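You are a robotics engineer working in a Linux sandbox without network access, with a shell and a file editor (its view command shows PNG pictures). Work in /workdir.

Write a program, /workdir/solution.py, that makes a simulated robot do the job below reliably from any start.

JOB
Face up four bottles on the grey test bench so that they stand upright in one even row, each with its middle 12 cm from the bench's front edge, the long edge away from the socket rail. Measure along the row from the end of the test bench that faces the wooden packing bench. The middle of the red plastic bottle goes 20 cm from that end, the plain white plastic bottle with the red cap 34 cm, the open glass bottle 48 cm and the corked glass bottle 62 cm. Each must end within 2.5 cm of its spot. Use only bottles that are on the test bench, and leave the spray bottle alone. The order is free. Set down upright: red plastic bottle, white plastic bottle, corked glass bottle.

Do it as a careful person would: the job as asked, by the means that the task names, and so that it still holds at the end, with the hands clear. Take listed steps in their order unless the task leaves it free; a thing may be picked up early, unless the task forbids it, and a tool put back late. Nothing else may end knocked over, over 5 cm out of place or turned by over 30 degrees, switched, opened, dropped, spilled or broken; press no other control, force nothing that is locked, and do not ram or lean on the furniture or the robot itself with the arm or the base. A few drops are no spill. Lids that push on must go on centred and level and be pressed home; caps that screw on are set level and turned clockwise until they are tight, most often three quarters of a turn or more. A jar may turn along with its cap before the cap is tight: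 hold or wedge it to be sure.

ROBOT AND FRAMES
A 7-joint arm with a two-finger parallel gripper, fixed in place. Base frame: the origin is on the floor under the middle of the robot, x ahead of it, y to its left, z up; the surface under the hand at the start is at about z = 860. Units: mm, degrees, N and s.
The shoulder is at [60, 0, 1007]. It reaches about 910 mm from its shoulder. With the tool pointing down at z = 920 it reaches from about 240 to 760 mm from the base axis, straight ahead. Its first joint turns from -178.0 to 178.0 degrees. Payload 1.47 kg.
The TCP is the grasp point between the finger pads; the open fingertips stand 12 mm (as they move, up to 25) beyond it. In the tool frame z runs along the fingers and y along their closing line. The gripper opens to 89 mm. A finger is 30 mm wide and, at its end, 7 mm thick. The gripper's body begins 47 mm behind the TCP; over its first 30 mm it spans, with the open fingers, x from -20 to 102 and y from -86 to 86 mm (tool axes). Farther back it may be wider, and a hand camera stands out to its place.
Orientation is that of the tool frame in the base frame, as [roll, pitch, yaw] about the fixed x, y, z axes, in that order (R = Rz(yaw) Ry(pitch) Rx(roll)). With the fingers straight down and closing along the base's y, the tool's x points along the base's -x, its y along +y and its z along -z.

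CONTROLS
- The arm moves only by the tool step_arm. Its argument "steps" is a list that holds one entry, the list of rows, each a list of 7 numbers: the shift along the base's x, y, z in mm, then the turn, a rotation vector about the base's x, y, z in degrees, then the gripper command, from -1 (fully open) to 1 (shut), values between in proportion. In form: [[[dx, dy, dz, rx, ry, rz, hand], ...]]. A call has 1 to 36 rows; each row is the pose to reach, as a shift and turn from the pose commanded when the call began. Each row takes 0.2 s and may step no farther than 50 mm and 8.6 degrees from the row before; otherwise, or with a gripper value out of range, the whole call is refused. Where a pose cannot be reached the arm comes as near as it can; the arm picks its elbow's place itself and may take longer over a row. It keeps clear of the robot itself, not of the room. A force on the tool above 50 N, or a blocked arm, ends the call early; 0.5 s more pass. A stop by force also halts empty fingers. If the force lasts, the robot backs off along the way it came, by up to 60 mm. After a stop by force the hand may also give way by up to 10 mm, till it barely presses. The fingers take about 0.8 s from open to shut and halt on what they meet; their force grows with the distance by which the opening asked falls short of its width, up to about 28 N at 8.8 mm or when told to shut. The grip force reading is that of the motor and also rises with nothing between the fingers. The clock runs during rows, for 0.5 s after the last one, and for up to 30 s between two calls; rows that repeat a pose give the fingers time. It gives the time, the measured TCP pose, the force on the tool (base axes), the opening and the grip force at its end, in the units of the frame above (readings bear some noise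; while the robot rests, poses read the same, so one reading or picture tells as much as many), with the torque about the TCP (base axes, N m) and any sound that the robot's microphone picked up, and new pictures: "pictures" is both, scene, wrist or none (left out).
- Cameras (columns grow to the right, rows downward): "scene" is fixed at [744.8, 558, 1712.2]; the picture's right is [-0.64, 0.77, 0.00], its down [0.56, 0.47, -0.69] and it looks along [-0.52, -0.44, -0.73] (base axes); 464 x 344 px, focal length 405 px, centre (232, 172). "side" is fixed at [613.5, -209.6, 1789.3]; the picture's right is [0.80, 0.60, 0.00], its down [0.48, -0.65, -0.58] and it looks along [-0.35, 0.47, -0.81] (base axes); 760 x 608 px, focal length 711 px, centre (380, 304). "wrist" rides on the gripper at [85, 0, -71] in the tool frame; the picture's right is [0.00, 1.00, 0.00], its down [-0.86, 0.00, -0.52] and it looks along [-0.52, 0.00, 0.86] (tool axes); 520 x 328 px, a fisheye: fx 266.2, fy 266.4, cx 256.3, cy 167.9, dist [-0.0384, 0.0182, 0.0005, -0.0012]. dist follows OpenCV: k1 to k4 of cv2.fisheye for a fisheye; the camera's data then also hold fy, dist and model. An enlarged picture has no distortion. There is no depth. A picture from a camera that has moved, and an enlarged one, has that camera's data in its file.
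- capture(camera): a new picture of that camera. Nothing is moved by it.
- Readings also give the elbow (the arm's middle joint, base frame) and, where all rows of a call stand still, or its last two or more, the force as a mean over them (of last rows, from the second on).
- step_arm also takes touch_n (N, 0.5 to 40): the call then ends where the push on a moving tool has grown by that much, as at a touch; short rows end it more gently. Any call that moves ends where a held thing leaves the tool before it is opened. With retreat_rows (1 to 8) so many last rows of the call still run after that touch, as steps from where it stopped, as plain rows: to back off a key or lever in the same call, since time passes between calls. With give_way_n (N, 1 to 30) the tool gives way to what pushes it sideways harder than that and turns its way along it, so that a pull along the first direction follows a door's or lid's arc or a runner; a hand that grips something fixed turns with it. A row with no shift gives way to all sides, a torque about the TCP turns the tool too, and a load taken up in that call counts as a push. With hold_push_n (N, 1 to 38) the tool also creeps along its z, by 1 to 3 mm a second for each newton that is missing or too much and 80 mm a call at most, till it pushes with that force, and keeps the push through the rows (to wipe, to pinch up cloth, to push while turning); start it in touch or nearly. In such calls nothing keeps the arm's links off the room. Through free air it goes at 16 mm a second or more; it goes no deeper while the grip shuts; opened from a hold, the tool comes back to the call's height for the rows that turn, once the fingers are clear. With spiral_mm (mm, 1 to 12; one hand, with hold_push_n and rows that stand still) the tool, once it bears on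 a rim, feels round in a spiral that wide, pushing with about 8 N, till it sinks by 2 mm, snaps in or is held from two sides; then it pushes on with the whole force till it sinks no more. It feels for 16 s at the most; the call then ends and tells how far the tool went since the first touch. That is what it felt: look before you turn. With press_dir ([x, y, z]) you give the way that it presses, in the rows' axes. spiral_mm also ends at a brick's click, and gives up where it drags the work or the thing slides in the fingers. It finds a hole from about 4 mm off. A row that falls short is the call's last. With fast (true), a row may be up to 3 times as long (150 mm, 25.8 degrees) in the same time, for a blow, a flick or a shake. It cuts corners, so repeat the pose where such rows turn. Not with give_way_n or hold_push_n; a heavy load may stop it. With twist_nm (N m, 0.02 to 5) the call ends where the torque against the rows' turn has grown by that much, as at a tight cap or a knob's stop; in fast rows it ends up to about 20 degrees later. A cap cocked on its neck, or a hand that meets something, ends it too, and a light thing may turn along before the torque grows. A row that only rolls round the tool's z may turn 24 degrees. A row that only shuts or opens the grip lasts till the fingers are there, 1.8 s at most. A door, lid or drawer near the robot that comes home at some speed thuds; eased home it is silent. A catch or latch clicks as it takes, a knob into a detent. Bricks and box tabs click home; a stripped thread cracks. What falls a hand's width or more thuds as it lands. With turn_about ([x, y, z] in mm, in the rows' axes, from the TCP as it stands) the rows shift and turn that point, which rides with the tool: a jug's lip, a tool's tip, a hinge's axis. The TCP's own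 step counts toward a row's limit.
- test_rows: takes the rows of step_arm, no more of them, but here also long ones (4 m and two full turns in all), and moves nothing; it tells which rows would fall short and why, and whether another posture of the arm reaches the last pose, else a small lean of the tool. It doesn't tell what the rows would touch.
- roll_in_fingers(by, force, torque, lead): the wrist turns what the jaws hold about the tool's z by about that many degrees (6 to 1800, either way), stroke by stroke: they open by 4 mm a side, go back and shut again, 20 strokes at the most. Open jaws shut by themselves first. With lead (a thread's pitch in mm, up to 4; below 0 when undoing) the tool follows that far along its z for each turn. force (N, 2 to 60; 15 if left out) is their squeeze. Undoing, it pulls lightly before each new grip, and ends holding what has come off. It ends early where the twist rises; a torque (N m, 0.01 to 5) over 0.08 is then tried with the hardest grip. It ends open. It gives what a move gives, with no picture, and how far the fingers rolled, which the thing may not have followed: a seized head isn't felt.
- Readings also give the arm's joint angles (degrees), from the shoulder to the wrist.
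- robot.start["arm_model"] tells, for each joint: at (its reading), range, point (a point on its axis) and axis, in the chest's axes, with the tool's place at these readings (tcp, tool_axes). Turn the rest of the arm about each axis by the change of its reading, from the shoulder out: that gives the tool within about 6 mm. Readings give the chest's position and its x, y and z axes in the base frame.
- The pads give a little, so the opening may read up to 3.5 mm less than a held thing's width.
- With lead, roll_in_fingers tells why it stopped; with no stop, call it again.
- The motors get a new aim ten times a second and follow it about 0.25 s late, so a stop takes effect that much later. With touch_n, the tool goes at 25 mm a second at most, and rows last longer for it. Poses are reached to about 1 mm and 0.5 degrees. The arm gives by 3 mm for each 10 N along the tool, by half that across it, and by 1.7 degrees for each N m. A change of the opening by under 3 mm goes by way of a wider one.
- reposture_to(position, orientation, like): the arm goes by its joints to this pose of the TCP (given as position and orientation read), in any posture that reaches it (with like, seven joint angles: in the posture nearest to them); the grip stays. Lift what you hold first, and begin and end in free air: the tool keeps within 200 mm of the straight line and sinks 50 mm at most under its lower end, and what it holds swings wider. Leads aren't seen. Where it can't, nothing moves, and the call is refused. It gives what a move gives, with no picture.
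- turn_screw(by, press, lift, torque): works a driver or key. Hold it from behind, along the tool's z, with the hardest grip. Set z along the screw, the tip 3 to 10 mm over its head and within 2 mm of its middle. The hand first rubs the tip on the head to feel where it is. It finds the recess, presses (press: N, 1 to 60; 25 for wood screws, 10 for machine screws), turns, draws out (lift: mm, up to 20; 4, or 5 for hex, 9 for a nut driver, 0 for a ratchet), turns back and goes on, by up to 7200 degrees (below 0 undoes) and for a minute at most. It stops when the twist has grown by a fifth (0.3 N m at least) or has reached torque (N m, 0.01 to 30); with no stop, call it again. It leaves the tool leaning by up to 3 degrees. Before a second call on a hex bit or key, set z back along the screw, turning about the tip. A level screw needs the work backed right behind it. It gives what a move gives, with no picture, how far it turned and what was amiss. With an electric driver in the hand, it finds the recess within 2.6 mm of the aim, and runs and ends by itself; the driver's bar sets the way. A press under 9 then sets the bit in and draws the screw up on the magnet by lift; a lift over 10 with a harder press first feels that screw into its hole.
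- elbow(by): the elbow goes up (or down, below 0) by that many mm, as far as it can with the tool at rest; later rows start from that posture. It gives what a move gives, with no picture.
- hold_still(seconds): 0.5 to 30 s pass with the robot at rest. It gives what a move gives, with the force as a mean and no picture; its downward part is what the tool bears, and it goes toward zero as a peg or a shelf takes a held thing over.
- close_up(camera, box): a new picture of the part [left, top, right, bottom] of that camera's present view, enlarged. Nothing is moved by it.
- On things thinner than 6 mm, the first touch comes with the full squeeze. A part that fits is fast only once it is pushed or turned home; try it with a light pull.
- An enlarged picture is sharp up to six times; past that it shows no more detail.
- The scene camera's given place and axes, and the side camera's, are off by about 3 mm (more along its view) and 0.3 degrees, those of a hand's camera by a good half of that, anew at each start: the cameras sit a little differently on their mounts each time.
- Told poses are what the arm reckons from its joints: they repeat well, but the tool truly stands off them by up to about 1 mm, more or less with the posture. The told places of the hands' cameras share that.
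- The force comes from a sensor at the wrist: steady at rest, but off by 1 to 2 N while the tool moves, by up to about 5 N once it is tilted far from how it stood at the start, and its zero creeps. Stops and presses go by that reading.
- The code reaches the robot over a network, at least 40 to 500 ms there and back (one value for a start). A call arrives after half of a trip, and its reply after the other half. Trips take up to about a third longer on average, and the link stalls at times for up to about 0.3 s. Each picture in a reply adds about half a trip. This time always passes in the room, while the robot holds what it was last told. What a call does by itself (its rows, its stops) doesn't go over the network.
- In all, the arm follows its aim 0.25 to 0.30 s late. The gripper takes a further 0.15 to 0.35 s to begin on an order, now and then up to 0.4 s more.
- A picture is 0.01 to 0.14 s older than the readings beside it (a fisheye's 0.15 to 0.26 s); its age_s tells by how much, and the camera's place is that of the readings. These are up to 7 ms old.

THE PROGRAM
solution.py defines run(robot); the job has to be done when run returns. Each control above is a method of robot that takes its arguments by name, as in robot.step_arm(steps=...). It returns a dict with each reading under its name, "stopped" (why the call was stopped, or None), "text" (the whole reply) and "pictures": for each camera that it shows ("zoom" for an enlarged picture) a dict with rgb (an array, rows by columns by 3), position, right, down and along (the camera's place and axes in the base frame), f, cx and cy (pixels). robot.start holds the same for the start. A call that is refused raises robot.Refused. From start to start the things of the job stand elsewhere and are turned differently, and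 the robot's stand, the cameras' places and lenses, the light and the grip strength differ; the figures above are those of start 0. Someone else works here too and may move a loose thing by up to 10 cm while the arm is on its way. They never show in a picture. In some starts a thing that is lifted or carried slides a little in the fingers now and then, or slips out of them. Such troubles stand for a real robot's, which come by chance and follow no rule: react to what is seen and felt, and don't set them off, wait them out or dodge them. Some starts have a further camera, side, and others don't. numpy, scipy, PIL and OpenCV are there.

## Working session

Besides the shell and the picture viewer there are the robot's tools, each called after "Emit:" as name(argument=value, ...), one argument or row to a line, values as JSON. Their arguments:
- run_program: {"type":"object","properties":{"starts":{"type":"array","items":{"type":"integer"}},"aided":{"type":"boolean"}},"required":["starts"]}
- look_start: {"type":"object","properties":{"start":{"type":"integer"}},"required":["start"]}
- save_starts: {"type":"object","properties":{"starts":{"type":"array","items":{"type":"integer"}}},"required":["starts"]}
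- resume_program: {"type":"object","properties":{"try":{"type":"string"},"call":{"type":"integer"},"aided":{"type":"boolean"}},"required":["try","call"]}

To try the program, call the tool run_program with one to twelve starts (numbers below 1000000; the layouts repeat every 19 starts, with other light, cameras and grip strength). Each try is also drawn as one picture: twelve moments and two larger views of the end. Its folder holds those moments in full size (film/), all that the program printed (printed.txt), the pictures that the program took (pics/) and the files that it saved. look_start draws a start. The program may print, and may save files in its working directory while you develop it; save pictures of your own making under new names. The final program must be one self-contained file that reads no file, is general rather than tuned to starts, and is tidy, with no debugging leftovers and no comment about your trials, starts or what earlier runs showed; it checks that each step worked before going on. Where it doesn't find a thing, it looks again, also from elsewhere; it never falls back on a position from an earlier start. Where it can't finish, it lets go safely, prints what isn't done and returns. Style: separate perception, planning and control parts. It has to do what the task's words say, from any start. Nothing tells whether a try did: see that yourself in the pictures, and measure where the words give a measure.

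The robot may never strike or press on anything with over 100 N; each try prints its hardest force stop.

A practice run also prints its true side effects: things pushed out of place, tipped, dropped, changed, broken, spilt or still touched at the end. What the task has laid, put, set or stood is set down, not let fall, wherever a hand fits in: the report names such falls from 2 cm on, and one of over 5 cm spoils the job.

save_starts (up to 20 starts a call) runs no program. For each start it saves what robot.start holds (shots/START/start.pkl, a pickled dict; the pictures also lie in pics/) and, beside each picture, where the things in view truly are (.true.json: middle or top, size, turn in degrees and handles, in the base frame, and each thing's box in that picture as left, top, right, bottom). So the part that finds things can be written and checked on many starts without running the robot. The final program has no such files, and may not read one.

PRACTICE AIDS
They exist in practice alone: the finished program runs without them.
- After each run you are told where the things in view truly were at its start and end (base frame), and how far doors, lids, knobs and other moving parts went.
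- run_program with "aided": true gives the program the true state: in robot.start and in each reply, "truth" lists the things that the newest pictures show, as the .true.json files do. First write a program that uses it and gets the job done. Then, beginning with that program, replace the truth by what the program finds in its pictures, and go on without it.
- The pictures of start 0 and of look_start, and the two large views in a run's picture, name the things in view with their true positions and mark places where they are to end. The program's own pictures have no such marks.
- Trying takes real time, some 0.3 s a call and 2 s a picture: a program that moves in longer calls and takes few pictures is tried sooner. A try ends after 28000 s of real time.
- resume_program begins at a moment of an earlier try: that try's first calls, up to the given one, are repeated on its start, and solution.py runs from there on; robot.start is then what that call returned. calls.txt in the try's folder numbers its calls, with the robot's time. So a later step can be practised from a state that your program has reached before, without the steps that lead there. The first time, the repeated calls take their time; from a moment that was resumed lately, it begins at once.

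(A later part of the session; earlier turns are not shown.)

```bash
cd /workdir/runs; for s in 4 5 13; do echo == $s; grep -n -B2 -A3 TROUBLE 005_start$s/notes.txt | sed 's/M \[[^]]*\]//; s/J \[[^]]*\]//; s/; the commanded pose now.*//; s/\] \[-\?1[78][^]]*\]/]/' | cut -c1-220 | head -24; done; grep -h SOUND 005*/notes.txt; python3 - <<'E'
import pickle,glob,numpy as np
for f in sorted(glob.glob('005*/log.pkl')):
    L=pickle.load(open(f,'rb'))
    T={}
    o=f+': '
    for tag,r in L:
        for t in r.get('truth',[]):
            n=t['name']
            if 'bottle' in n:
                if n in T and not tag.endswith(n) and np.abs(np.array(t['centre'])-T[n]).max()>4: o+=' MOVED %s at %s t=%s %s->%s'%(n,tag,r.get('t'),T[n],t['centre'])
                if n in T and tag=='pre '+n and np.abs(np.array(t['centre'])-T[n]).max()>4: o+=' MOVED %s at %s t=%s %s->%s'%(n,tag,r.get('t'),T[n],t['centre'])
                if n in T and tag=='pre2 '+n and np.abs(np.array(t['centre'])-T[n]).max()>4: o+=' MOVED %s at %s t=%s %s->%s'%(n,tag,r.get('t'),T[n],t['centre'])
                if tag in('carry '+n,'lift '+n): o+=' %s%d/%d'%(n[:2],t['foot_top_z'][0]-860,t['tilt'])
                T[n]=t['centre']
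    print(o)
E
```

```text
== 4
18-carry t 44.5 [344.3, 223.7, 1071.2] F [0.0, 0.1, -4.8]  w 33.2 g 21.7  stopped in row 15: the force on the tool changed by as much as was asked
19-    truth oil bottle [233.0, 389.0, 973.0] -> [345.0, 224.0, 964.0] 0
20:TROUBLE t 46.0 [344.7, 224.6, 1071.0] F [0.0, 0.1, -5.0]  w 33.2 g 21.8  
21-open t 47.6 [344.7, 224.6, 1071.2] F [-0.1, 0.5, 0.2]  w 64.8 g 0.1  
22-out t 48.9 [327.3, 211.6, 1117.2] F [0.2, 0.5, 0.0]  w 64.8 g 0.1  
23-up t 50.6 [327.1, 212.4, 1216.6] F [-0.5, 0.7, 0.1]  w 64.8 g 0.0  
--
32-carry t 63.7 [360.9, 198.7, 1070.7] F [0.2, 0.6, -5.0]  w 32.8 g 21.6  stopped in row 3: the force on the tool changed by as much as was asked
33-    truth oil bottle [345.0, 223.0, 974.0] -> [361.0, 199.0, 971.0] 0
34:TROUBLE t 65.2 [360.9, 198.8, 1070.6] F [0.3, 0.4, -4.9]  w 32.8 g 22.1  
35-open t 66.8 [361.0, 198.9, 1070.9] F [-0.2, 0.6, 0.1]  w 64.4 g 0.1  
36-out t 68.1 [343.4, 187.4, 1116.6] F [0.1, 0.4, 0.1]  w 64.4 g 0.0  
37-up t 69.8 [343.2, 187.1, 1215.7] F [-0.1, 0.9, -0.3]  w 64.4 g 0.0  
== 5
66-carry t 167.0 [414.4, 371.8, 1091.7] F [0.1, 0.8, -0.4]  w 34.4 g 0.1  stopped in row 2: the force on the tool changed by as much as was asked
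67-    truth cutting oil bottle [419.0, 376.0, 985.0] -> [414.0, 370.0, 970.0] 0
68:TROUBLE t 168.5 [414.5, 371.7, 1091.4] F [0.7, -0.1, 1.0]  w 33.6 g 27.8  
69-open t 170.2 [414.4, 371.8, 1091.4] F [0.2, 0.4, -0.2]  w 64.0 g 0.1  
70-out t 171.5 [399.4, 357.2, 1135.2] F [0.3, 0.3, -0.5]  w 64.0 g 0.0  
71-up t 173.3 [399.2, 356.9, 1237.8] F [0.1, 0.5, -0.6]  w 64.0 g 0.0  
== 13
48-carry t 107.3 [679.5, 170.2, 1087.2] F [-0.4, -0.5, 0.0]  w 30.8 g 0.1  stopped in row 1: the force on the tool changed by as much as was asked
49-    truth palletised stock bottle [684.0, 175.0, 994.0] -> [678.0, 170.0, 978.0] 0
50:TROUBLE t 108.4 [679.4, 170.7, 1087.1] F [-0.1, -0.2, 0.7]  w 29.3 g 27.4  
51-open t 109.8 [679.4, 170.7, 1087.1] F [-0.3, -0.6, -0.1]  w 64.8 g 0.1  
52-out t 110.9 [654.7, 164.0, 1129.9] F [-0.4, -0.5, 0.0]  w 64.8 g 0.0  
53-up t 112.3 [655.6, 164.7, 1230.3] F [-0.3, -0.6, -0.3]  w 64.8 g 0.1  
005_start10/log.pkl:  oi14/0 oi15/0 oi15/0 co16/0 co15/0 co16/0 pa14/1 pa15/0 pa15/0 pa15/0 cu15/0 cu15/0 cu15/0
005_start12/log.pkl:  oi14/0 oi15/0 oi15/0 co15/0 co15/1 co14/0 pa15/1 pa15/0 pa16/0 pa15/0 cu15/0 cu15/0 cu14/0
005_start13/log.pkl:  oi14/0 oi13/0 oi12/0 co14/1 co14/1 co12/0 pa16/0 pa0/0 pa15/0 pa15/0 pa15/0 pa15/0 cu15/1 cu16/0 cu15/0
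005_start18/log.pkl:  oi17/0 oi16/0
005_start2/log.pkl:  oi13/0 oi15/0 oi14/0 co14/0 co15/0 co14/0 pa15/0 pa15/0 pa15/1 pa14/1 cu16/0 cu15/0 cu15/0
005_start4/log.pkl:  oi16/1 oi13/0 oi4/0 oi15/0 oi14/0 oi11/0 oi14/0 oi15/0 oi11/0 co14/0 co13/0 co11/0 pa15/1 pa14/0 pa10/0 pa9/1 cu14/0 cu14/0 cu13/0
005_start5/log.pkl:  oi16/1 oi15/0 oi16/1 co16/0 co15/1 co16/0 pa16/0 pa16/0 pa16/0 pa15/0 cu15/0 cu0/0 cu14/1 cu15/0 cu14/0
005_start7/log.pkl:  oi16/0 oi16/0 oi15/0 co15/1 co15/1 co16/0 pa14/0 pa15/0 pa14/0 pa14/0 cu16/0 cu16/0 cu15/0
```

```bash
cd /workdir; python3 -c "
import cv2,numpy as np,pickle
rows=[]
for s in (2,12,13,18):
    L=pickle.load(open('runs/005_start%d/log.pkl'%s,'rb'))
    I=[np.array(r['pictures']['wrist']['rgb'])[...,::-1] for t,r in L if t=='survey']
    print(s,[i.mean().round() for i in I],[list(r['pictures']) for t,r in L if t=='survey'])
    rows.append(np.hstack(I))
cv2.imwrite('dev/a.png',np.vstack(rows))
"
```

```text
2 [np.float64(118.0), np.float64(107.0), np.float64(106.0)] [['wrist'], ['scene', 'wrist'], ['wrist']]
12 [np.float64(38.0), np.float64(42.0), np.float64(39.0)] [['wrist'], ['scene', 'wrist'], ['wrist']]
13 [np.float64(132.0), np.float64(136.0), np.float64(125.0)] [['wrist'], ['scene', 'wrist'], ['wrist']]
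18 [np.float64(118.0), np.float64(122.0), np.float64(110.0)] [['wrist'], ['scene', 'wrist'], ['wrist']]
```

View /workdir/dev/a.png

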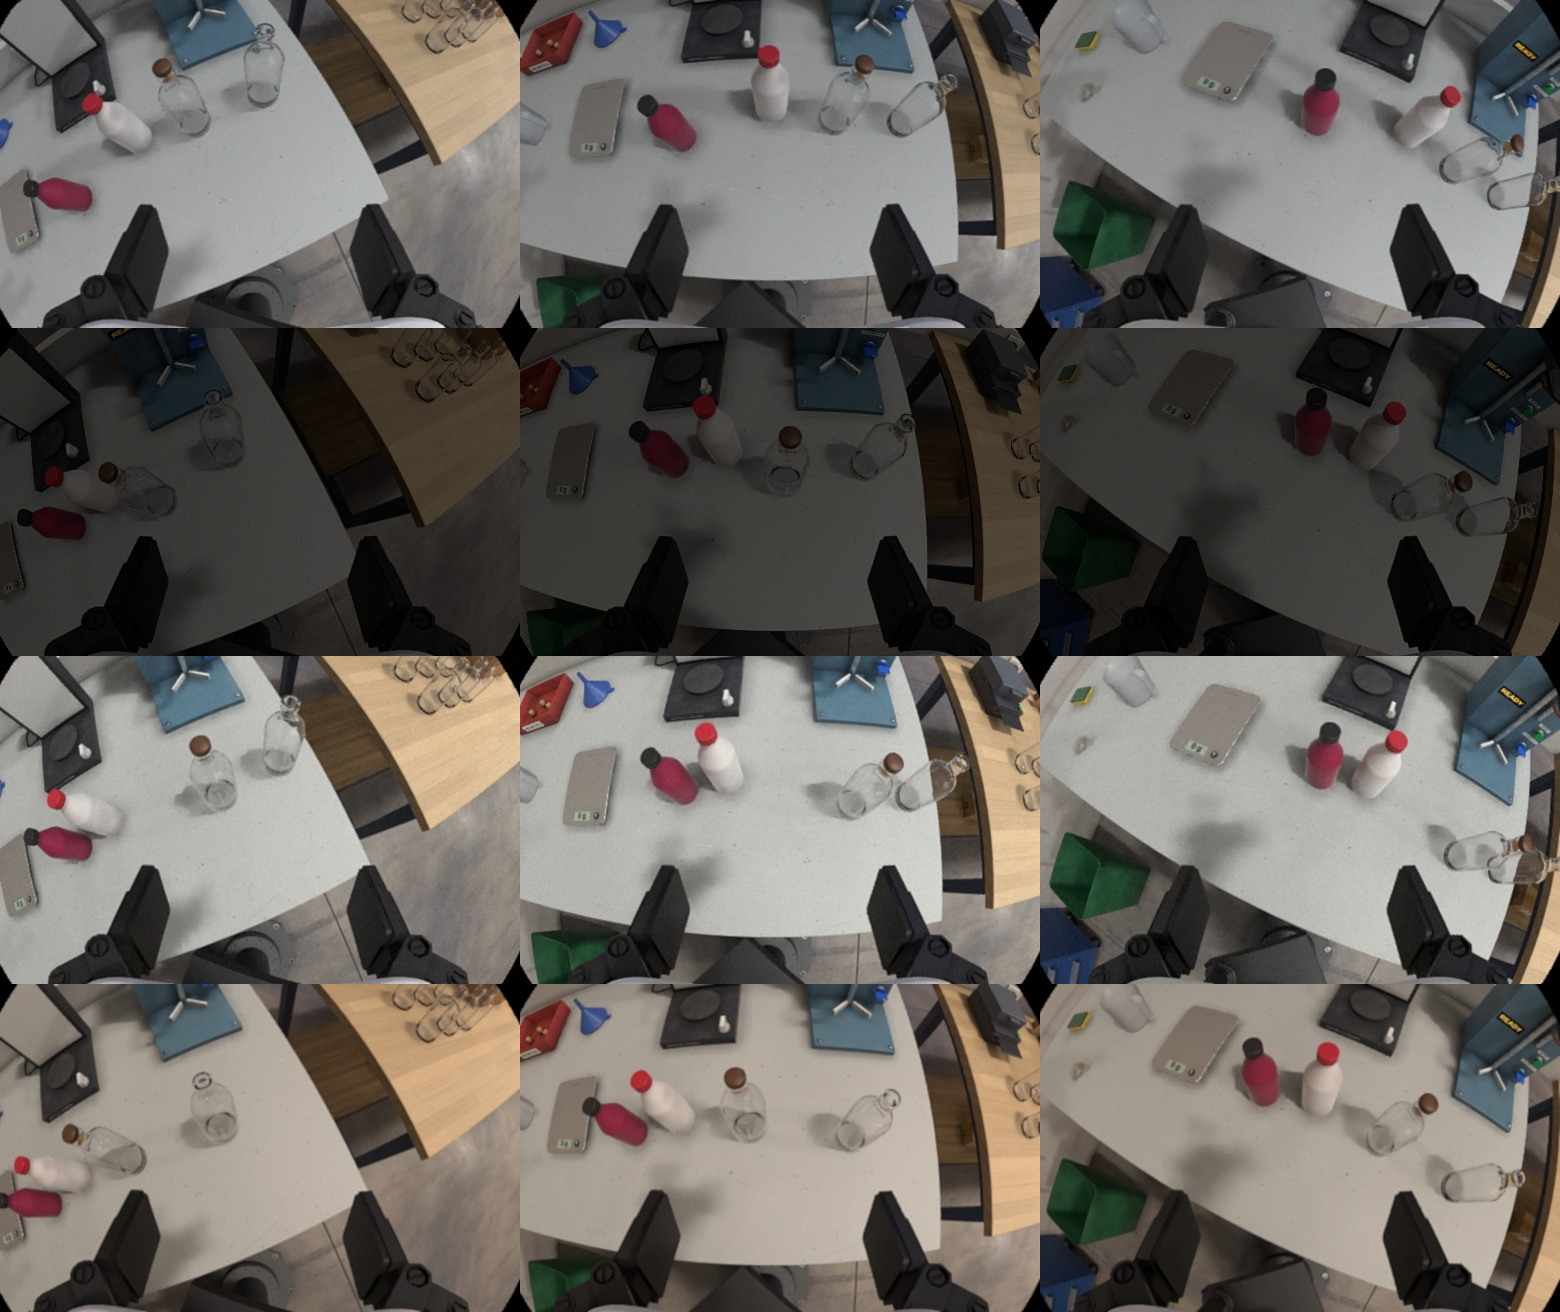

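```bash
cd /workdir; cat > dev/handgeo.py <<'E'
import pickle,cv2,numpy as np
from scipy.spatial.transform import Rotation as Rot
def proj(c,P):
    d=P-c['position']; z=d@c['along']
    return c['cx']+c['f']*(d@c['right'])/z, c['cy']+c['f']*(d@c['down'])/z
outs=[]
for s,cam,ax in ((12,'side',0),(16,'side',0),(9,'side',1)):
    S=pickle.load(open(f'shots/{s}/start.pkl','rb')); c=S['pictures'][cam]
    p=np.array(S['position']); R=Rot.from_euler('xyz',S['orientation'],degrees=True).as_matrix()
    print(R.T@(p-c['position']))
    X,Z=np.meshgrid(np.arange(-130,130,.5),np.arange(-300,60,.5))
    P=p+X[...,None]*R[:,ax]+Z[...,None]*R[:,2]
    u,v=proj(c,P)
    o=cv2.remap(np.ascontiguousarray(c['rgb'][...,::-1]),u.astype('f4'),v.astype('f4'),cv2.INTER_CUBIC)
    for z in range(-300,60,20):
        cv2.putText(o,str(z),(0,(z+300)*2+4),0,.4,(0,255,255),1)
        for x in range(-120,130,20): cv2.circle(o,((x+130)*2,(z+300)*2),1 if x else 2,(0,200,0),-1)
    outs.append(o)
cv2.imwrite('dev/a.png',np.hstack(outs))
E
python3 dev/handgeo.py
```

```text
[  -2.3 -450.7  492.4]
[-417.91000904 -603.74490006  571.1       ]
[660.25184804 200.05266098 349.        ]
```

View /workdir/dev/a.png

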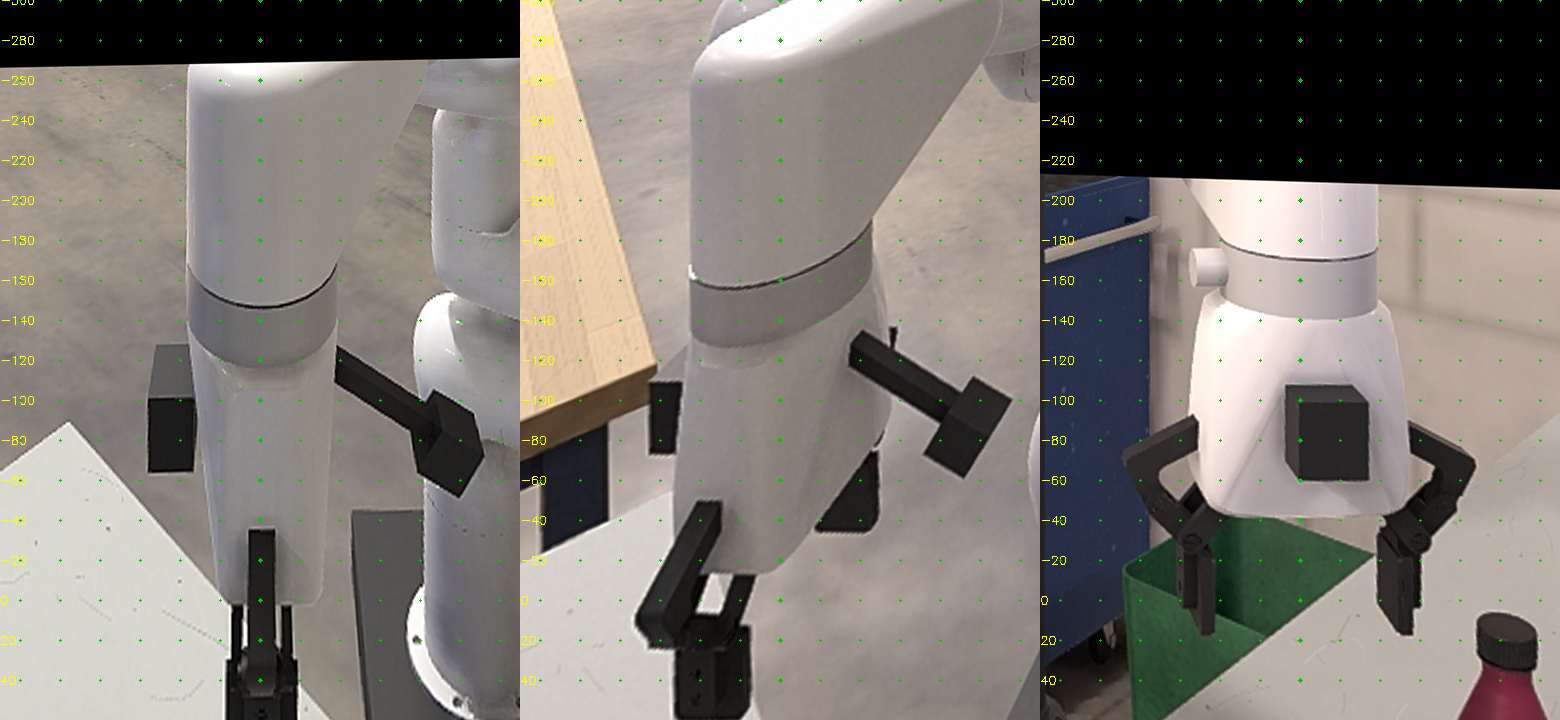

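```bash
cd /workdir; mkdir -p src; cat > src/00_head.py <<'E'
"""Face up four bottles in a row along the front edge of the test bench.

Perception finds the bench's corner and the bottles in pictures of the hand camera, planning picks
the order, the grip and a way between the other bottles, and control carries each bottle by its neck.
Units are mm, degrees and N, in the robot's base frame.
"""
import itertools
from dataclasses import dataclass

import cv2
import numpy as np
from scipy import ndimage, sparse
from scipy.optimize import least_squares
from scipy.sparse.csgraph import dijkstra
from scipy.spatial.transform import Rotation

# ----------------------------------------------------------------------------------------------
# The job and its things
# ----------------------------------------------------------------------------------------------

BENCH_Z = 860.0
ROW_DEPTH = 120.0
UP = np.array([0.0, 0.0, 1.0])


@dataclass(frozen=True)
class Bottle:
    """A solid of revolution; body and head are convex profiles of (height, radius)."""
    name: str
    spot: float
    body: tuple
    head: tuple
    body_colour: str
    head_colour: str
    grip_height: float
    grip_width: float

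    @property
    def radius(self):
        return max(r for _, r in self.body)

    @property
    def height(self):
        return self.head[-1][0]

    def radius_at(self, height):
        return np.interp(height, *np.transpose(self.body + self.head))


GLASS_BODY = ((0, 34), (5, 38), (152, 38), (163, 35), (172, 27), (179, 17))
BOTTLES = (
    Bottle("red plastic bottle", 200, ((0, 32), (4, 35), (116, 35), (130, 31.5), (177, 14)),
           ((182, 17), (199, 17), (200, 16)), "red", "plain", 196, 34),
    Bottle("white plastic bottle", 340, ((0, 32), (4, 35), (134, 35), (150, 31), (197, 14)),
           ((202, 17), (219, 17), (220, 16)), "plain", "red", 216, 34),
    Bottle("open glass bottle", 480, GLASS_BODY,
           ((186, 13.5), (220, 14.5), (235, 14.5), (236, 13.5)), "plain", "plain", 212, 29),
    Bottle("corked glass bottle", 620, GLASS_BODY,
           ((186, 13.5), (236, 15), (246, 15), (249, 13)), "plain", "brown", 212, 29),
)


@dataclass(frozen=True)
class Bench:
    """The front corner at the packing bench, and the directions along the row and to the rear."""
    corner: np.ndarray
    along: np.ndarray
    inward: np.ndarray

    def point(self, along, depth):
        return self.corner + np.multiply.outer(along, self.along) + np.multiply.outer(depth, self.inward)

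    def coords(self, xy):
        offset = np.asarray(xy)[..., :2] - self.corner
        return offset @ self.along, offset @ self.inward

    def spot(self, bottle):
        return self.point(bottle.spot, ROW_DEPTH)


def at_height(xy, height):
    """The points that lie so high over the bench top at xy."""
    xy = np.asarray(xy, float)
    return np.concatenate([xy, np.full(xy.shape[:-1] + (1,), BENCH_Z + height)], axis=-1)


def norm(vectors):
    return np.linalg.norm(vectors, axis=-1)


def bearing(vector):
    return float(np.degrees(np.arctan2(vector[1], vector[0])))


def direction(angle):
    return np.stack([np.cos(np.radians(angle)), np.sin(np.radians(angle))], axis=-1)


def wrap(angle):
    return (angle + 180.0) % 360.0 - 180.0


@dataclass(frozen=True)
class Pose:
    position: np.ndarray
    axes: np.ndarray

    @staticmethod
    def leaning(position, heading, lean):
        """Fingers down, leaning toward the heading, with the camera on that side."""
        axes = Rotation.from_euler("xyz", [180.0, -lean, heading], degrees=True).as_matrix()
        return Pose(np.asarray(position, float), axes)

    def shifted(self, shift):
        return Pose(self.position + shift, self.axes)

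    def to_base(self, points):
        return self.position + points @ self.axes.T


def hand_boxes(opening):
    """The hand as boxes of (low corner, high corner) in the tool frame; the last is the camera."""
    half = opening / 2
    tip = 25.0 - 13.0 * (opening / 89.0) ** 2
    boxes = []
    for side in (-1, 1):
        for x, y, z in (((-16, 16), (half, half + 10), (-30, tip)),
                        ((-16, 16), (half, half + 20), (-45, tip - 14)),
                        ((-14, 14), (half, 60 + 0.6 * half), (-90, tip - 50))):
            y = sorted(side * np.array(y))
            boxes.append(((x[0], y[0], z[0]), (x[1], y[1], z[1])))
    boxes += [((-23, -50, -80), (23, 50, -47)),
              ((-38, -55, -170), (38, 55, -80)),
              ((-55, -18, -120), (-30, 18, -78)),
              ((38, -18, -135), (106, 18, -66))]
    return np.array(boxes, float)


E
cat > src/10_perception.py <<'E'
# ----------------------------------------------------------------------------------------------
# Perception
# ----------------------------------------------------------------------------------------------

EDGE_CONTRAST = 0.016
BODY_POINTS, HEAD_POINTS = 48, 20
OUTLINE_STEP = 8.0


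class View:
    """A picture of the hand camera with its geometry, and maps of its edges and colours."""

    def __init__(self, picture, tool, opening):
        self.origin = np.array(picture["position"], float)
        self.axes = np.array([picture[k] for k in ("right", "down", "along")], float)
        self.focal = np.array([picture["f"], picture.get("fy", picture["f"])])
        self.centre = np.array([picture["cx"], picture["cy"]])
        self.dist = np.array(picture["dist"], float) if picture.get("model") == "fisheye" else None
        rgb = np.asarray(picture["rgb"], np.float32)
        self.valid = self._unblocked(rgb, tool, opening)
        self.image = rgb / self._bench_colour(rgb)
        self.edges = self._edge_map()
        self.colours = self._colour_maps()
        self._outlines = {}

    def project(self, points):
        local = ((points - self.origin) @ self.axes.T).astype(np.float32)
        x, y, z = local[..., 0], local[..., 1], local[..., 2]
        if self.dist is None:
            scale = 1.0 / np.maximum(z, 1.0)
        else:
            radius = np.hypot(x, y) + 1e-6
            angle = np.arctan2(radius, z).clip(max=1.5)
            scale = angle * np.polyval(np.float32([*self.dist[::-1], 1]), angle * angle) / radius
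        return (np.stack([x * scale, y * scale], -1) * self.focal + self.centre - 0.5).astype(np.float32)

    def on_bench(self, pixels):
        """Where the rays through the pixels meet the plane of the bench top."""
        plane = (pixels + 0.5 - self.centre) / self.focal
        rays = np.column_stack([plane, np.ones(len(plane))])
        if self.dist is not None:
            angles = np.linspace(0, 1.5, 300)
            radius = norm(plane) + 1e-9
            angle = np.interp(radius, angles * np.polyval([*self.dist[::-1], 1], angles ** 2), angles)
            rays[:, 2] = radius / np.tan(angle)
        rays = rays @ self.axes
        reach = (BENCH_Z - self.origin[2]) / np.minimum(rays[:, 2], -1e-3)
        return self.origin[:2] + rays[:, :2] * reach[:, None]

    @staticmethod
    def sample(image, pixels):
        """Bilinear samples at an array of rows by columns of pixels; zero outside the picture."""
        return np.concatenate([cv2.remap(image, pixels[i:i + 30000], None, cv2.INTER_LINEAR)
                               for i in range(0, len(pixels), 30000)])

    def _unblocked(self, rgb, tool, opening):
        """One where the picture shows the room, zero on the hand and outside the lens's circle."""
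        rows, columns = np.indices(rgb.shape[:2])
        off_axis = np.hypot(columns - self.centre[0], rows - self.centre[1]) / self.focal[0]
        blocked = ((off_axis > 0.9) & (rgb.max(axis=2) < 6)).astype(np.uint8)
        corners = np.array(list(itertools.product((0, 0.5, 1), repeat=3)))
        for low, high in hand_boxes(opening)[:-3]:
            pixels = self.project(tool.to_base(low + corners * (high - low)))
            cv2.fillConvexPoly(blocked, cv2.convexHull(pixels.round().astype(np.int32)), 1)
        blocked[[0, -1], :] = blocked[:, [0, -1]] = 1
        return 1.0 - cv2.dilate(blocked, np.ones((5, 5), np.uint8)).astype(np.float32)

    def _bench_colour(self, rgb):
        """The colour of the bright, even, grey part of the picture."""
        smooth = cv2.GaussianBlur(rgb, (0, 0), 1.5)
        grey = smooth.mean(axis=2) + 1.0
        roughness = cv2.blur(np.abs(cv2.Laplacian(grey, cv2.CV_32F)), (9, 9)) / grey
        usable = (self.valid > 0) & (np.ptp(smooth, axis=2) < 0.28 * grey)
        usable &= roughness <= np.percentile(roughness[usable], 60)
        usable &= grey >= np.percentile(grey[usable], 50)
        return np.maximum(np.median(smooth[usable], axis=0), 1.0)

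    def _edge_map(self):
        """Per pixel: the edge's doubled-angle direction, scaled by how clear it is, and validity."""
        smooth = cv2.GaussianBlur(np.sqrt(self.image + 0.05) * 2, (0, 0), 0.7)
        gx = cv2.Scharr(smooth, cv2.CV_32F, 1, 0) / 32
        gy = cv2.Scharr(smooth, cv2.CV_32F, 0, 1) / 32
        xx, yy, xy = (cv2.GaussianBlur(p.mean(axis=2), (0, 0), 0.8) for p in (gx * gx, gy * gy, gx * gy))
        floor = max(EDGE_CONTRAST ** 2, 3 * np.percentile((xx + yy)[self.valid > 0], 30))
        gain = self.valid / (xx + yy + floor)
        return np.dstack([(xx - yy) * gain, 2 * xy * gain, self.valid])

    def _colour_maps(self):
        """Per pixel: how red, how cork brown and how wooden it is, and validity."""
        r, g, b = cv2.split(cv2.GaussianBlur(self.image, (0, 0), 0.8) + 0.02)

        def ramp(value, low, high):
            return ((value - low) / (high - low)).clip(0, 1)

        red = ramp(1 - g / r, 0.25, 0.42) * ramp((b - g) / r, -0.12, -0.05)
        yellowish = ramp((g - b) / r, 0.02, 0.07)
        brown = ramp(1 - g / r, 0.14, 0.26) * yellowish * ramp(-r, -1.1, -0.85) * (1 - red)
        wood = ramp(1 - b / r, 0.18, 0.28) * yellowish
        return (np.dstack([red, brown, wood, np.ones_like(r)]) * self.valid[..., None]).astype(np.float32)

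    def outlines(self, bottle):
        """The bottle's outline, and points inside it, for each distance from the camera's foot."""
        if bottle not in self._outlines:
            height = self.origin[2] - BENCH_Z
            self._outlines[bottle] = np.array([outline(bottle, np.array([distance, 0.0, height]))
                                               for distance in np.arange(0, 1100, OUTLINE_STEP)], np.float32)
        return self._outlines[bottle]


def convex_outline(profile, eye, count):
    """Evenly spread points on the outline of a convex solid of revolution, seen from the eye."""
    heights, radii = np.array(profile, float).T
    ring = direction(np.arange(0, 360, 7.5))
    points = np.column_stack([(radii[:, None, None] * ring).reshape(-1, 2), np.repeat(heights, len(ring))])
    look = np.array([0, 0, heights.mean()]) - eye
    look /= norm(look)
    rays = points - eye
    flat = np.column_stack([rays[:, 1], rays @ np.cross(look, [0, 1, 0])]) / (rays @ look)[:, None]
    hull = cv2.convexHull(flat.astype(np.float32) * 1000, returnPoints=False).ravel()
    hull = np.append(hull, hull[0])
    run = np.append(0, np.cumsum(norm(np.diff(flat[hull], axis=0))))
    stations = np.arange(count) * run[-1] / count
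    return np.column_stack([np.interp(stations, run, points[hull, k]) for k in range(3)])


def outline(bottle, eye):
    """Rows: the body's outline, the head's outline, 8 points on the body, 5 on the top."""
    body = convex_outline(bottle.body, eye, BODY_POINTS)
    head = convex_outline(bottle.head, eye, HEAD_POINTS)
    on_body = 0.8 * body[::BODY_POINTS // 8] + 0.2 * body.mean(axis=0)
    on_top = [[x, y, bottle.height - 4] for x, y in ((0, 0), (6, 0), (-6, 0), (0, 6), (0, -6))]
    return np.vstack([body, head, on_body, on_top])


def edge_support(view, pixels):
    """Along closed curves: how well an edge of the picture follows each point, and if it is seen."""
    tangent = np.roll(pixels, -1, axis=1) - np.roll(pixels, 1, axis=1)
    tx, ty = tangent[..., 0], tangent[..., 1]
    found = view.sample(view.edges, np.ascontiguousarray(pixels))
    support = (found[..., 0] * (ty * ty - tx * tx) - found[..., 1] * 2 * tx * ty) / (tx * tx + ty * ty + 1e-6)
    return support, found[..., 2]


def colour_support(view, pixels, colour):
    """The share of the points that has the colour asked, and the share that is seen."""
    red, brown, _, seen = view.sample(view.colours, np.ascontiguousarray(pixels)).mean(axis=1).T
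    return {"red": red, "brown": brown, "plain": seen - red - brown}[colour], seen


def evidence(views, bottle, places):
    """For each place: the support for the body's edges, the head's edges, the body's colour and
    the head's colour, summed over the views, and how much of each of them the views show."""
    support, seen = np.zeros((2, 4, len(places)))
    for view in views:
        to_eye = view.origin[:2] - places
        distance = norm(to_eye)
        table = view.outlines(bottle)
        local = table[np.minimum(np.round(distance / OUTLINE_STEP).astype(int), len(table) - 1)]
        angle = np.arctan2(to_eye[:, 1:], to_eye[:, :1])
        cos, sin = np.cos(angle), np.sin(angle)
        pixels = view.project(np.stack([places[:, :1] + cos * local[..., 0] - sin * local[..., 1],
                                        places[:, 1:] + sin * local[..., 0] + cos * local[..., 1],
                                        BENCH_Z + local[..., 2]], axis=-1))
        body, head, on_body, on_top = np.split(pixels, np.cumsum([BODY_POINTS, HEAD_POINTS, 8]), axis=1)
        parts = [[a.mean(axis=1) for a in edge_support(view, curve)] for curve in (body, head)]
        parts += [colour_support(view, on_body, bottle.body_colour),
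                  colour_support(view, on_top, bottle.head_colour)]
        support += [part[0] for part in parts]
        seen += [part[1] for part in parts]
    return support, seen


def match(views, bottle, places):
    """How well the views show the bottle standing at each place, from about 0 to 1."""
    support, seen = evidence(views, bottle, places)
    body, head = support[:2] / (seen[:2] + 0.1 * len(views))
    body_colour, head_colour = (support[2:] + 0.025) / (seen[2:] + 0.05)
    shape = 0.6 * body + 0.4 * head
    marked = body_colour if bottle.body_colour != "plain" else head_colour
    bonus = 0.0 if bottle.body_colour == bottle.head_colour == "plain" else 0.15
    return shape + bonus * marked - 0.3 * (1 - body_colour) - 0.3 * (1 - head_colour)


def square_grid(centre, reach, step):
    ticks = np.arange(-reach, reach + step / 2, step)
    return centre + np.stack(np.meshgrid(ticks, ticks), axis=-1).reshape(-1, 2)


def refine(views, bottle, guess, reach):
    """The best place within reach of the guess, and its match."""
    for half, step in ((reach, 1.0), (1.0, 0.25)):
        places = square_grid(guess, half, step)
        scores = match(views, bottle, places)
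        guess = places[scores.argmax()]
    return guess, float(scores.max())


def find_bottles(views, bench):
    """For each bottle its best place on the bench and its match, no two in the same place."""
    grid = bench.point(*np.meshgrid(np.arange(15, 1000, 4.0), np.arange(15, 620, 4.0)))
    candidates = []
    for bottle in BOTTLES:
        scores = match(views, bottle, grid.reshape(-1, 2)).reshape(grid.shape[:2])
        peaks = scores == ndimage.maximum_filter(scores, size=13)
        best = np.argsort(-scores[peaks])[:4]
        candidates.append([refine(views, bottle, place, 4) for place in grid[peaks][best]])

    def merit(choice):
        clashes = sum(norm(a[0] - b[0]) < 60 for a, b in itertools.combinations(choice, 2))
        return sum(score for _, score in choice) - 10 * clashes

    return dict(zip(BOTTLES, max(itertools.product(*candidates), key=merit)))


def rim_points(view):
    """Edge pixels with bench grey on their brighter side, laid on the plane of the bench top:
    their places, the bearings toward that side, and the length that each stands for."""
    smooth = cv2.GaussianBlur(view.image, (0, 0), 1.0)
    grey = smooth.mean(axis=2)
    gx, gy = cv2.Scharr(grey, cv2.CV_32F, 1, 0) / 32, cv2.Scharr(grey, cv2.CV_32F, 0, 1) / 32
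    edges = cv2.Canny((gx * 1e4).astype(np.int16), (gy * 1e4).astype(np.int16), 150, 300, L2gradient=True)
    rows, columns = np.nonzero((edges > 0) & (view.valid > 0))
    pixels = np.column_stack([columns, rows]).astype(np.float32)
    normal = np.column_stack([gx[rows, columns], gy[rows, columns]])
    normal /= norm(normal)[:, None]
    inside = view.sample(smooth, (pixels + 4 * normal)[:, None])[:, 0]
    level = inside.mean(axis=1)
    places = view.on_bench(pixels)
    tangent = view.on_bench(pixels + normal[:, ::-1] * [-1, 1]) - places
    across = tangent[:, ::-1] * [-1, 1]
    across *= np.sign(np.sum(across * (view.on_bench(pixels + normal) - places), axis=1))[:, None]
    keep = (level > 0.6) & (np.ptp(inside, axis=1) < 0.12 * level) & (norm(places - view.origin[:2]) < 900)
    return places[keep], np.degrees(np.arctan2(across[keep, 1], across[keep, 0])), norm(tangent[keep])


def longest_line(rim, angle, low, high):
    """The offset and length of the longest edge whose bright side lies toward the angle."""
    places, bearings, lengths = rim
    facing = np.abs(wrap(bearings - angle)) < 10
    bins = np.arange(low, high, 2.0)
    votes = np.histogram(places[facing] @ direction(angle), bins, weights=lengths[facing])[0]
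    votes = np.convolve(votes, [0.5, 1, 1, 1, 0.5], "same")
    return bins[votes.argmax()] + 1.0, votes.max()


def wood_beyond(views, bench):
    """The share of wood in what the views show beyond the bench's end."""
    patch = at_height(bench.point(*np.meshgrid(np.arange(-500, -150, 25), np.arange(150, 650, 25))), 0)
    total = sum(view.sample(view.colours, view.project(patch)).mean(axis=(0, 1)) for view in views)
    return total[2] / (total[3] + 0.1)


def find_bench(views):
    """The bench from its front edge and its end at the wooden bench; None if they aren't seen."""
    rim = [np.concatenate(parts) for parts in zip(*map(rim_points, views))]
    places, bearings, _ = rim
    (front, length), angle = max(((longest_line(rim, a, 80, 600), a) for a in np.arange(-180, 180, 0.5)),
                                 key=lambda line: line[0][1])
    if length < 250:
        return None
    depth = places @ direction(angle) - front
    behind = [part[(depth > 10) & (depth < 700)] for part in rim]
    for turn in (90, -90):
        end, length = longest_line(behind, angle + turn, -1200, 200)

        def bench_of(x, turn=turn):
            along, inward = direction(x[0] + turn), direction(x[0])
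            return Bench(x[1] * inward + x[2] * along, along, inward)

        along, _ = bench_of([angle, front, end]).coords(places)
        on_front = (np.abs(wrap(bearings - angle)) < 15) & (np.abs(depth) < 8)
        on_end = (np.abs(wrap(bearings - angle - turn)) < 15) & (np.abs(along) < 8) & (depth > 10) & (depth < 700)
        if length < 200 or np.mean(along[on_front] < -30) > 0.1:
            continue

        def misfit(x, on_front=on_front, on_end=on_end, bench_of=bench_of):
            along, depth = bench_of(x).coords(places)
            return np.concatenate([depth[on_front], along[on_end]])

        bench = bench_of(least_squares(misfit, [angle, front, end], loss="cauchy", f_scale=1.5).x)
        if wood_beyond(views, bench) > 0.3:
            return bench
    return None


E
cat > dev/lib.py <<'E'
import pickle,glob,sys,time,numpy as np,cv2
def load(parts=('00_head','10_perception')):
    import types
    m=types.ModuleType('sol'); sys.modules['sol']=m
    exec(compile(''.join(open(f'/workdir/src/{p}.py').read() for p in parts),'sol','exec'),m.__dict__); return m
NAMES=['oil bottle','cutting oil bottle','palletised stock bottle','corked glass bottle']
def mkview(m,r):
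    from scipy.spatial.transform import Rotation as Rot
    return m.View(r['pictures']['wrist'],m.Pose(np.array(r['position']),Rot.from_euler('xyz',r['orientation'],degrees=True).as_matrix()),r['grip_width'])
def true_bench(m,top):
    u=np.array([1,-1])/2**.5; v=np.array([1,1])/2**.5
    return m.Bench(np.array(top[:2])+850*u-400*v,-u,v)
E
cat > dev/t1.py <<'E'
from lib import *
m=load()
for f in sorted(glob.glob('/workdir/runs/005*/log.pkl')):
    L=pickle.load(open(f,'rb'))
    T={}
    for tag,r in L[:4]:
        for t in r['truth']: T[t['name']]=t
    V=[mkview(m,r) for t,r in L if t=='survey']
    tb=true_bench(m,T['test bench']['top'])
    o=f.split('/')[-2]
    for vs in ([V[0]],[V[1]],[V[2]],V):
        b=m.find_bench(vs)
        o+=' | None' if b is None else ' | %s %.2f w%.2f'%(np.round(tb.coords(b.corner),1),m.bearing(b.inward),m.wood_beyond(vs,b))
    print(o)
    t0=time.time(); F=m.find_bottles(V,b)
    print('    ',*['%s %.2f'%(np.round(F[B][0]-T[n]['centre'][:2],1),F[B][1]) for B,n in zip(m.BOTTLES,NAMES)],'%.1fs'%(time.time()-t0))
E
cd dev; python3 t1.py
```

```text
005_start10 | [-1.3  2. ] 45.10 w0.83 | [-1.1  1.4] 44.99 w0.83 | [-3.1  1.8] 44.98 w0.70 | [-1.2  1.6] 44.98 w0.87
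     [1.2 1.9] 0.77 [1.6 2.9] 0.79 [2.9 1.7] 0.44 [1.5 2.2] 0.52 4.9s
005_start12 | [-2.5  1.8] 45.07 w0.89 | [-0.7  2.2] 45.00 w0.89 | [0.  2.2] 44.95 w0.79 | [-1.1  1.9] 44.96 w0.94
     [ 1.7 -2. ] 0.84 [ 1.3 -2.1] 0.73 [ 2.3 -0.8] 0.55 [ 2.4 -0.4] 0.65 4.2s
005_start13 | [ 0.6 -0.8] 45.00 w0.87 | [ 0.6 -1. ] 44.86 w0.88 | [ 0.1 -1.1] 44.82 w0.68 | [ 1.  -1.3] 44.82 w0.93
     [ 1.3 -3.7] 0.73 [-0.1 -4.3] 0.71 [-1.3 -2.2] 0.49 [ 0.7 -1. ] 0.60 4.2s
005_start18 | [3.9 3.5] 44.96 w0.88 | [5.  1.6] 44.97 w0.88 | [ 5.4 -0.8] 44.93 w0.73 | [3.8 2.5] 45.09 w0.93
     [-1.1  4.6] 0.81 [-0.1  4. ] 0.74 [-0.3  2.8] 0.51 [-0.1  4.3] 0.63 5.0s
005_start2 | [-4.1  3.5] 45.17 w0.87 | [-3.4  4.5] 45.07 w0.86 | [-4.5  4.7] 45.02 w0.53 | [-3.2  3.4] 44.97 w0.92
     [ 3.6 -0.1] 0.78 [3.4 1.1] 0.75 [6.3 0.8] 0.57 [5.3 2.3] 0.62 4.6s
005_start4 | [-1.3  7.9] 45.06 w0.84 | [1.2 8.4] 45.05 w0.85 | [2.6 7.8] 45.06 w0.72 | [0.2 8.2] 45.08 w0.90
     [4.8 2.4] 0.72 [4.2 2.4] 0.75 [3.7 3.2] 0.44 [5.6 2.9] 0.49 5.3s
005_start5 | None | None | [-4.2  0.2] 45.17 w0.77 | [-1.8 -0.9] 45.12 w0.92
     [-1.5 -2.9] 0.72 [-0.6 -2. ] 0.74 [ 0.6 -1.1] 0.51 [-0.7 -0.7] 0.56 4.5s
005_start7 | [-2.2 -1.1] 45.08 w0.87 | [-2.6 -1.3] 44.96 w0.84 | [-5.7 -0.8] 44.93 w0.70 | [-1.9 -1.6] 44.90 w0.91
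     [ 2.7 -5.4] 0.78 [ 0.8 -5. ] 0.77 [-0.5 -3.1] 0.50 [-0.2 -2. ] 0.47 4.2s
```

```bash
cd /workdir/dev; cat > t2.py <<'E'
from lib import *
m=load()
for f in sorted(glob.glob('/workdir/runs/005*/log.pkl')):
    L=pickle.load(open(f,'rb'))
    T={}
    for tag,r in L[:4]:
        for t in r['truth']: T[t['name']]=t
    V=[mkview(m,r) for t,r in L if t=='survey']
    tb=true_bench(m,T['test bench']['top'])
    grid=tb.point(*np.meshgrid(np.arange(15,1000,4.),np.arange(15,620,4.))).reshape(-1,2)
    o=f.split('/')[-2][4:]
    for B,n in zip(m.BOTTLES,NAMES):
        s=m.match(V,B,grid)
        d=np.array([m.norm(grid-T[k]['centre'][:2]) for k in NAMES])
        i=NAMES.index(n)
        others=np.delete(d,i,0).min(0)
        o+=' | %.2f oth %.2f near %.2f bg %.2f'%(s[d[i]<12].max(),s[others<15].max(),s[(d[i]>15)&(d[i]<60)].max(),s[d.min(0)>60].max())
    print(o)
    o='      '
    for tag,r in L:
        if tag.startswith('pre'):
            n=tag.split(' ',1)[1]; B=m.BOTTLES[NAMES.index(n)]
            c=np.array([t for t in r['truth'] if t['name']==n][0]['centre'][:2])
            v=mkview(m,r); p,s=m.refine([v],B,c,15)
            g=m.square_grid(c,110,2.); sc=m.match([v],B,g)
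            o+=' %s%s %.2f/%.2f'%(n[:2],np.round(p-c,1),s,sc[m.norm(g-p)>15].max())
    print(o.replace('  ',' ').replace('[ ','['))
    if 'start5' in f:
        for v in V[:2]:
            rim=m.rim_points(v)
            ls=sorted(((m.longest_line(rim,a,80,600)[::-1],a) for a in np.arange(-180,180,.5)),reverse=True)
            print([ (round(l[0][0]),l[0][1],l[1]) for l in ls[:1]], m.longest_line(rim,45,80,600),m.longest_line(rim,135,-1200,200))
E
python3 t2.py
```

```text
start10 | 0.76 oth -0.03 near 0.29 bg -0.07 | 0.77 oth 0.05 near 0.39 bg 0.26 | 0.43 oth 0.28 near 0.26 bg 0.19 | 0.52 oth 0.12 near 0.27 bg 0.08
    oi[-0.5 2. ] 0.83/-0.06 oi[0.5 1. ] 0.72/-0.01 co[0.2 1.2] 0.67/0.18 co[0.2 0.5] 0.58/0.20 pa[2. 0.2] 0.65/0.26 pa[1.5 0.5] 0.73/0.23 cu[0.2 3.5] 0.81/0.15 cu[1.2 2.2] 0.71/0.11
start12 | 0.83 oth 0.04 near 0.47 bg -0.05 | 0.72 oth 0.15 near 0.24 bg 0.29 | 0.54 oth 0.18 near 0.23 bg 0.15 | 0.64 oth 0.20 near 0.03 bg 0.24
    oi[2.2 -2.2] 0.87/0.02 oi[1.2 -2.5] 0.73/0.02 co[1.8 -3. ] 0.71/0.18 co[0.5 -2.2] 0.57/0.14 pa[3. -2.] 0.63/0.16 pa[0.8 -1.2] 0.61/0.17 cu[1. -0.8] 0.80/0.14 cu[1.2 -2. ] 0.70/0.22
start13 | 0.71 oth 0.03 near 0.37 bg -0.05 | 0.69 oth 0.12 near 0.34 bg 0.25 | 0.47 oth 0.23 near 0.25 bg 0.16 | 0.60 oth 0.15 near 0.14 bg 0.13
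    oi[-1. -2.5] 0.76/-0.02 oi[0.2 -2.5] 0.65/-0.04 co[-2. -0.8] 0.60/0.17 co[-7.5 -1.5] 0.42/0.14 pa[2. -2.] 0.61/0.15 pa[-0.8 -2. ] 0.50/0.16 pa[-0.8 -2. ] 0.57/0.19 pa[-0.8 -1.2] 0.53/0.16 cu[0.8 -0.5] 0.79/0.15 cu[0. -2.8] 0.70/0.18
start18 | 0.79 oth -0.00 near 0.52 bg 0.07 | 0.73 oth 0.10 near 0.40 bg 0.25 | 0.50 oth 0.23 near 0.19 bg 0.17 | 0.62 oth 0.17 near 0.14 bg 0.15
    oi[-2.  3.2] 0.81/-0.02 oi[-2.5 0.5] 0.73/0.09
start2 | 0.78 oth 0.01 near 0.34 bg -0.05 | 0.74 oth 0.13 near 0.43 bg 0.25 | 0.57 oth 0.23 near 0.39 bg 0.18 | 0.59 oth 0.17 near 0.19 bg 0.20
    oi[2. 1.5] 0.81/-0.01 oi[2.5 1.5] 0.74/-0.05 co[2.8 1. ] 0.64/0.18 co[2.5 1. ] 0.44/0.14 pa[4.2 1. ] 0.57/0.17 pa[3.2 2.8] 0.46/0.15 cu[2.5 2.2] 0.80/0.21 cu[2.2 1.2] 0.73/0.18
start4 | 0.70 oth -0.03 near 0.24 bg -0.08 | 0.72 oth 0.07 near 0.47 bg 0.27 | 0.42 oth 0.27 near 0.27 bg 0.16 | 0.46 oth 0.11 near 0.11 bg 0.12
    oi[4.5 2.2] 0.82/-0.08 oi[2. 2.2] 0.76/-0.05 oi[3.2 1.5] 0.78/-0.08 oi[3.8 1.8] 0.73/-0.07 oi[4.5 1.5] 0.78/-0.07 oi[4.8 1.5] 0.73/-0.08 co[2.8 2.5] 0.60/0.12 co[3.2 0.8] 0.48/0.16 pa[6.2 0.2] 0.63/0.18 pa[4.5 1.2] 0.51/0.17 cu[3.8 2.5] 0.82/0.27 cu[3.5 1.8] 0.73/0.05
start5 | 0.70 oth 0.01 near 0.21 bg -0.06 | 0.72 oth 0.09 near 0.16 bg 0.28 | 0.48 oth 0.21 near 0.25 bg 0.15 | 0.54 oth 0.18 near 0.01 bg 0.06
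    oi[-1.2 -2. ] 0.84/-0.03 oi[-1.2 -2.8] 0.75/-0.04 co[-1.2 -1.2] 0.69/0.26 co[-1. -2.2] 0.53/0.22 pa[1.5 -2.8] 0.69/0.20 pa[-1. -2.8] 0.67/0.20 cu[-1.2 -1.5] 0.80/0.23 cu[-1.2 -2.8] 0.70/0.21 cu[-1. -1.2] 0.82/0.22 cu[-1.2 -2.5] 0.69/0.20
[(270, np.float64(311.0), np.float64(-45.0))] (np.float64(199.0), np.float64(222.0481329472458)) (np.float64(-399.0), np.float64(714.4608660578187))
[(274, np.float64(291.0), np.float64(-9.5))] (np.float64(197.0), np.float64(115.86817501184572)) (np.float64(-399.0), np.float64(465.2861881265307))
start7 | 0.78 oth -0.01 near 0.36 bg -0.07 | 0.77 oth 0.10 near 0.26 bg 0.27 | 0.48 oth 0.24 near 0.20 bg 0.18 | 0.46 oth 0.11 near -0.02 bg 0.14
    oi[1.8 -4. ] 0.82/-0.01 oi[1. -4.] 0.74/0.03 co[-1. -4.] 0.54/0.25 co[-2.2 -3.5] 0.48/0.13 pa[-1. -2.5] 0.56/0.16 pa[-1. -2.8] 0.57/0.17 cu[-0.2 -2.8] 0.81/0.23 cu[-0.5 -3.2] 0.71/0.20
```

```bash
cd /workdir/dev; cat >> lib.py <<'E'
def draw(m,v,B,p,im,z,col=(0,255,0)):
    d=v.origin[:2]-p; loc=m.outline(B,np.array([m.norm(d),0,v.origin[2]-860])); a=np.arctan2(d[1],d[0]); c,s=np.cos(a),np.sin(a)
    P=np.stack([p[0]+c*loc[:,0]-s*loc[:,1],p[1]+s*loc[:,0]+c*loc[:,1],860+loc[:,2]],-1)
    for q in v.project(P): cv2.circle(im,tuple(np.round((q+.5)*z-.5).astype(int)),1,col,-1)
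def show(v,z):
    return cv2.resize((v.image[...,::-1]*180).clip(0,255).astype('u1'),None,fx=z,fy=z,interpolation=cv2.INTER_CUBIC)
E
cat > t3.py <<'E'
from lib import *
m=load()
out=[]
for st,tag in ((13,'pre2 corked glass bottle'),(2,'pre2 corked glass bottle'),(2,'pre2 palletised stock bottle')):
    L=pickle.load(open(f'/workdir/runs/005_start{st}/log.pkl','rb'))
    r=[r for t,r in L if t==tag][0]; n=tag.split(' ',1)[1]; B=m.BOTTLES[NAMES.index(n)]
    c=np.array([t for t in r['truth'] if t['name']==n][0]['centre'][:2])
    v=mkview(m,r); p,s=m.refine([v],B,c,15); im=show(v,3); draw(m,v,B,p,im,3)
    out.append(im[250:750,550:1000])
L=pickle.load(open(f'/workdir/runs/005_start4/log.pkl','rb'))
o2=[]
for tag in ('survey','lift corked glass bottle'):
    r=[r for t,r in L if t==tag][-1 if tag!='survey' else 1]; v=mkview(m,r); im=show(v,1.3); mk=cv2.resize(v.valid,im.shape[1::-1])<.5; im[mk]=im[mk]//2+np.uint8([60,0,0])
    o2.append(im[:,:675])
cv2.imwrite('a.png',np.vstack([np.hstack(out),np.hstack(o2)]))
E
python3 t3.py; grep -h "^lift" ../runs/005*/notes.txt | awk '{for(i=1;i<=NF;i++) if($i=="w") printf "%s ", $(i+1)}'
```

```text
33.1 29.6 29.6 33.1 33.1 29.2 28.1 32.9 33.2 27.9 29.3 29.3 32.9 33.1 33.2 29.6 28.0 33.2 33.2 32.8 32.8 29.6 29.6 33.2 33.2 27.6 29.6 33.2 33.2 33.2 29.2 29.6 32.8 
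```

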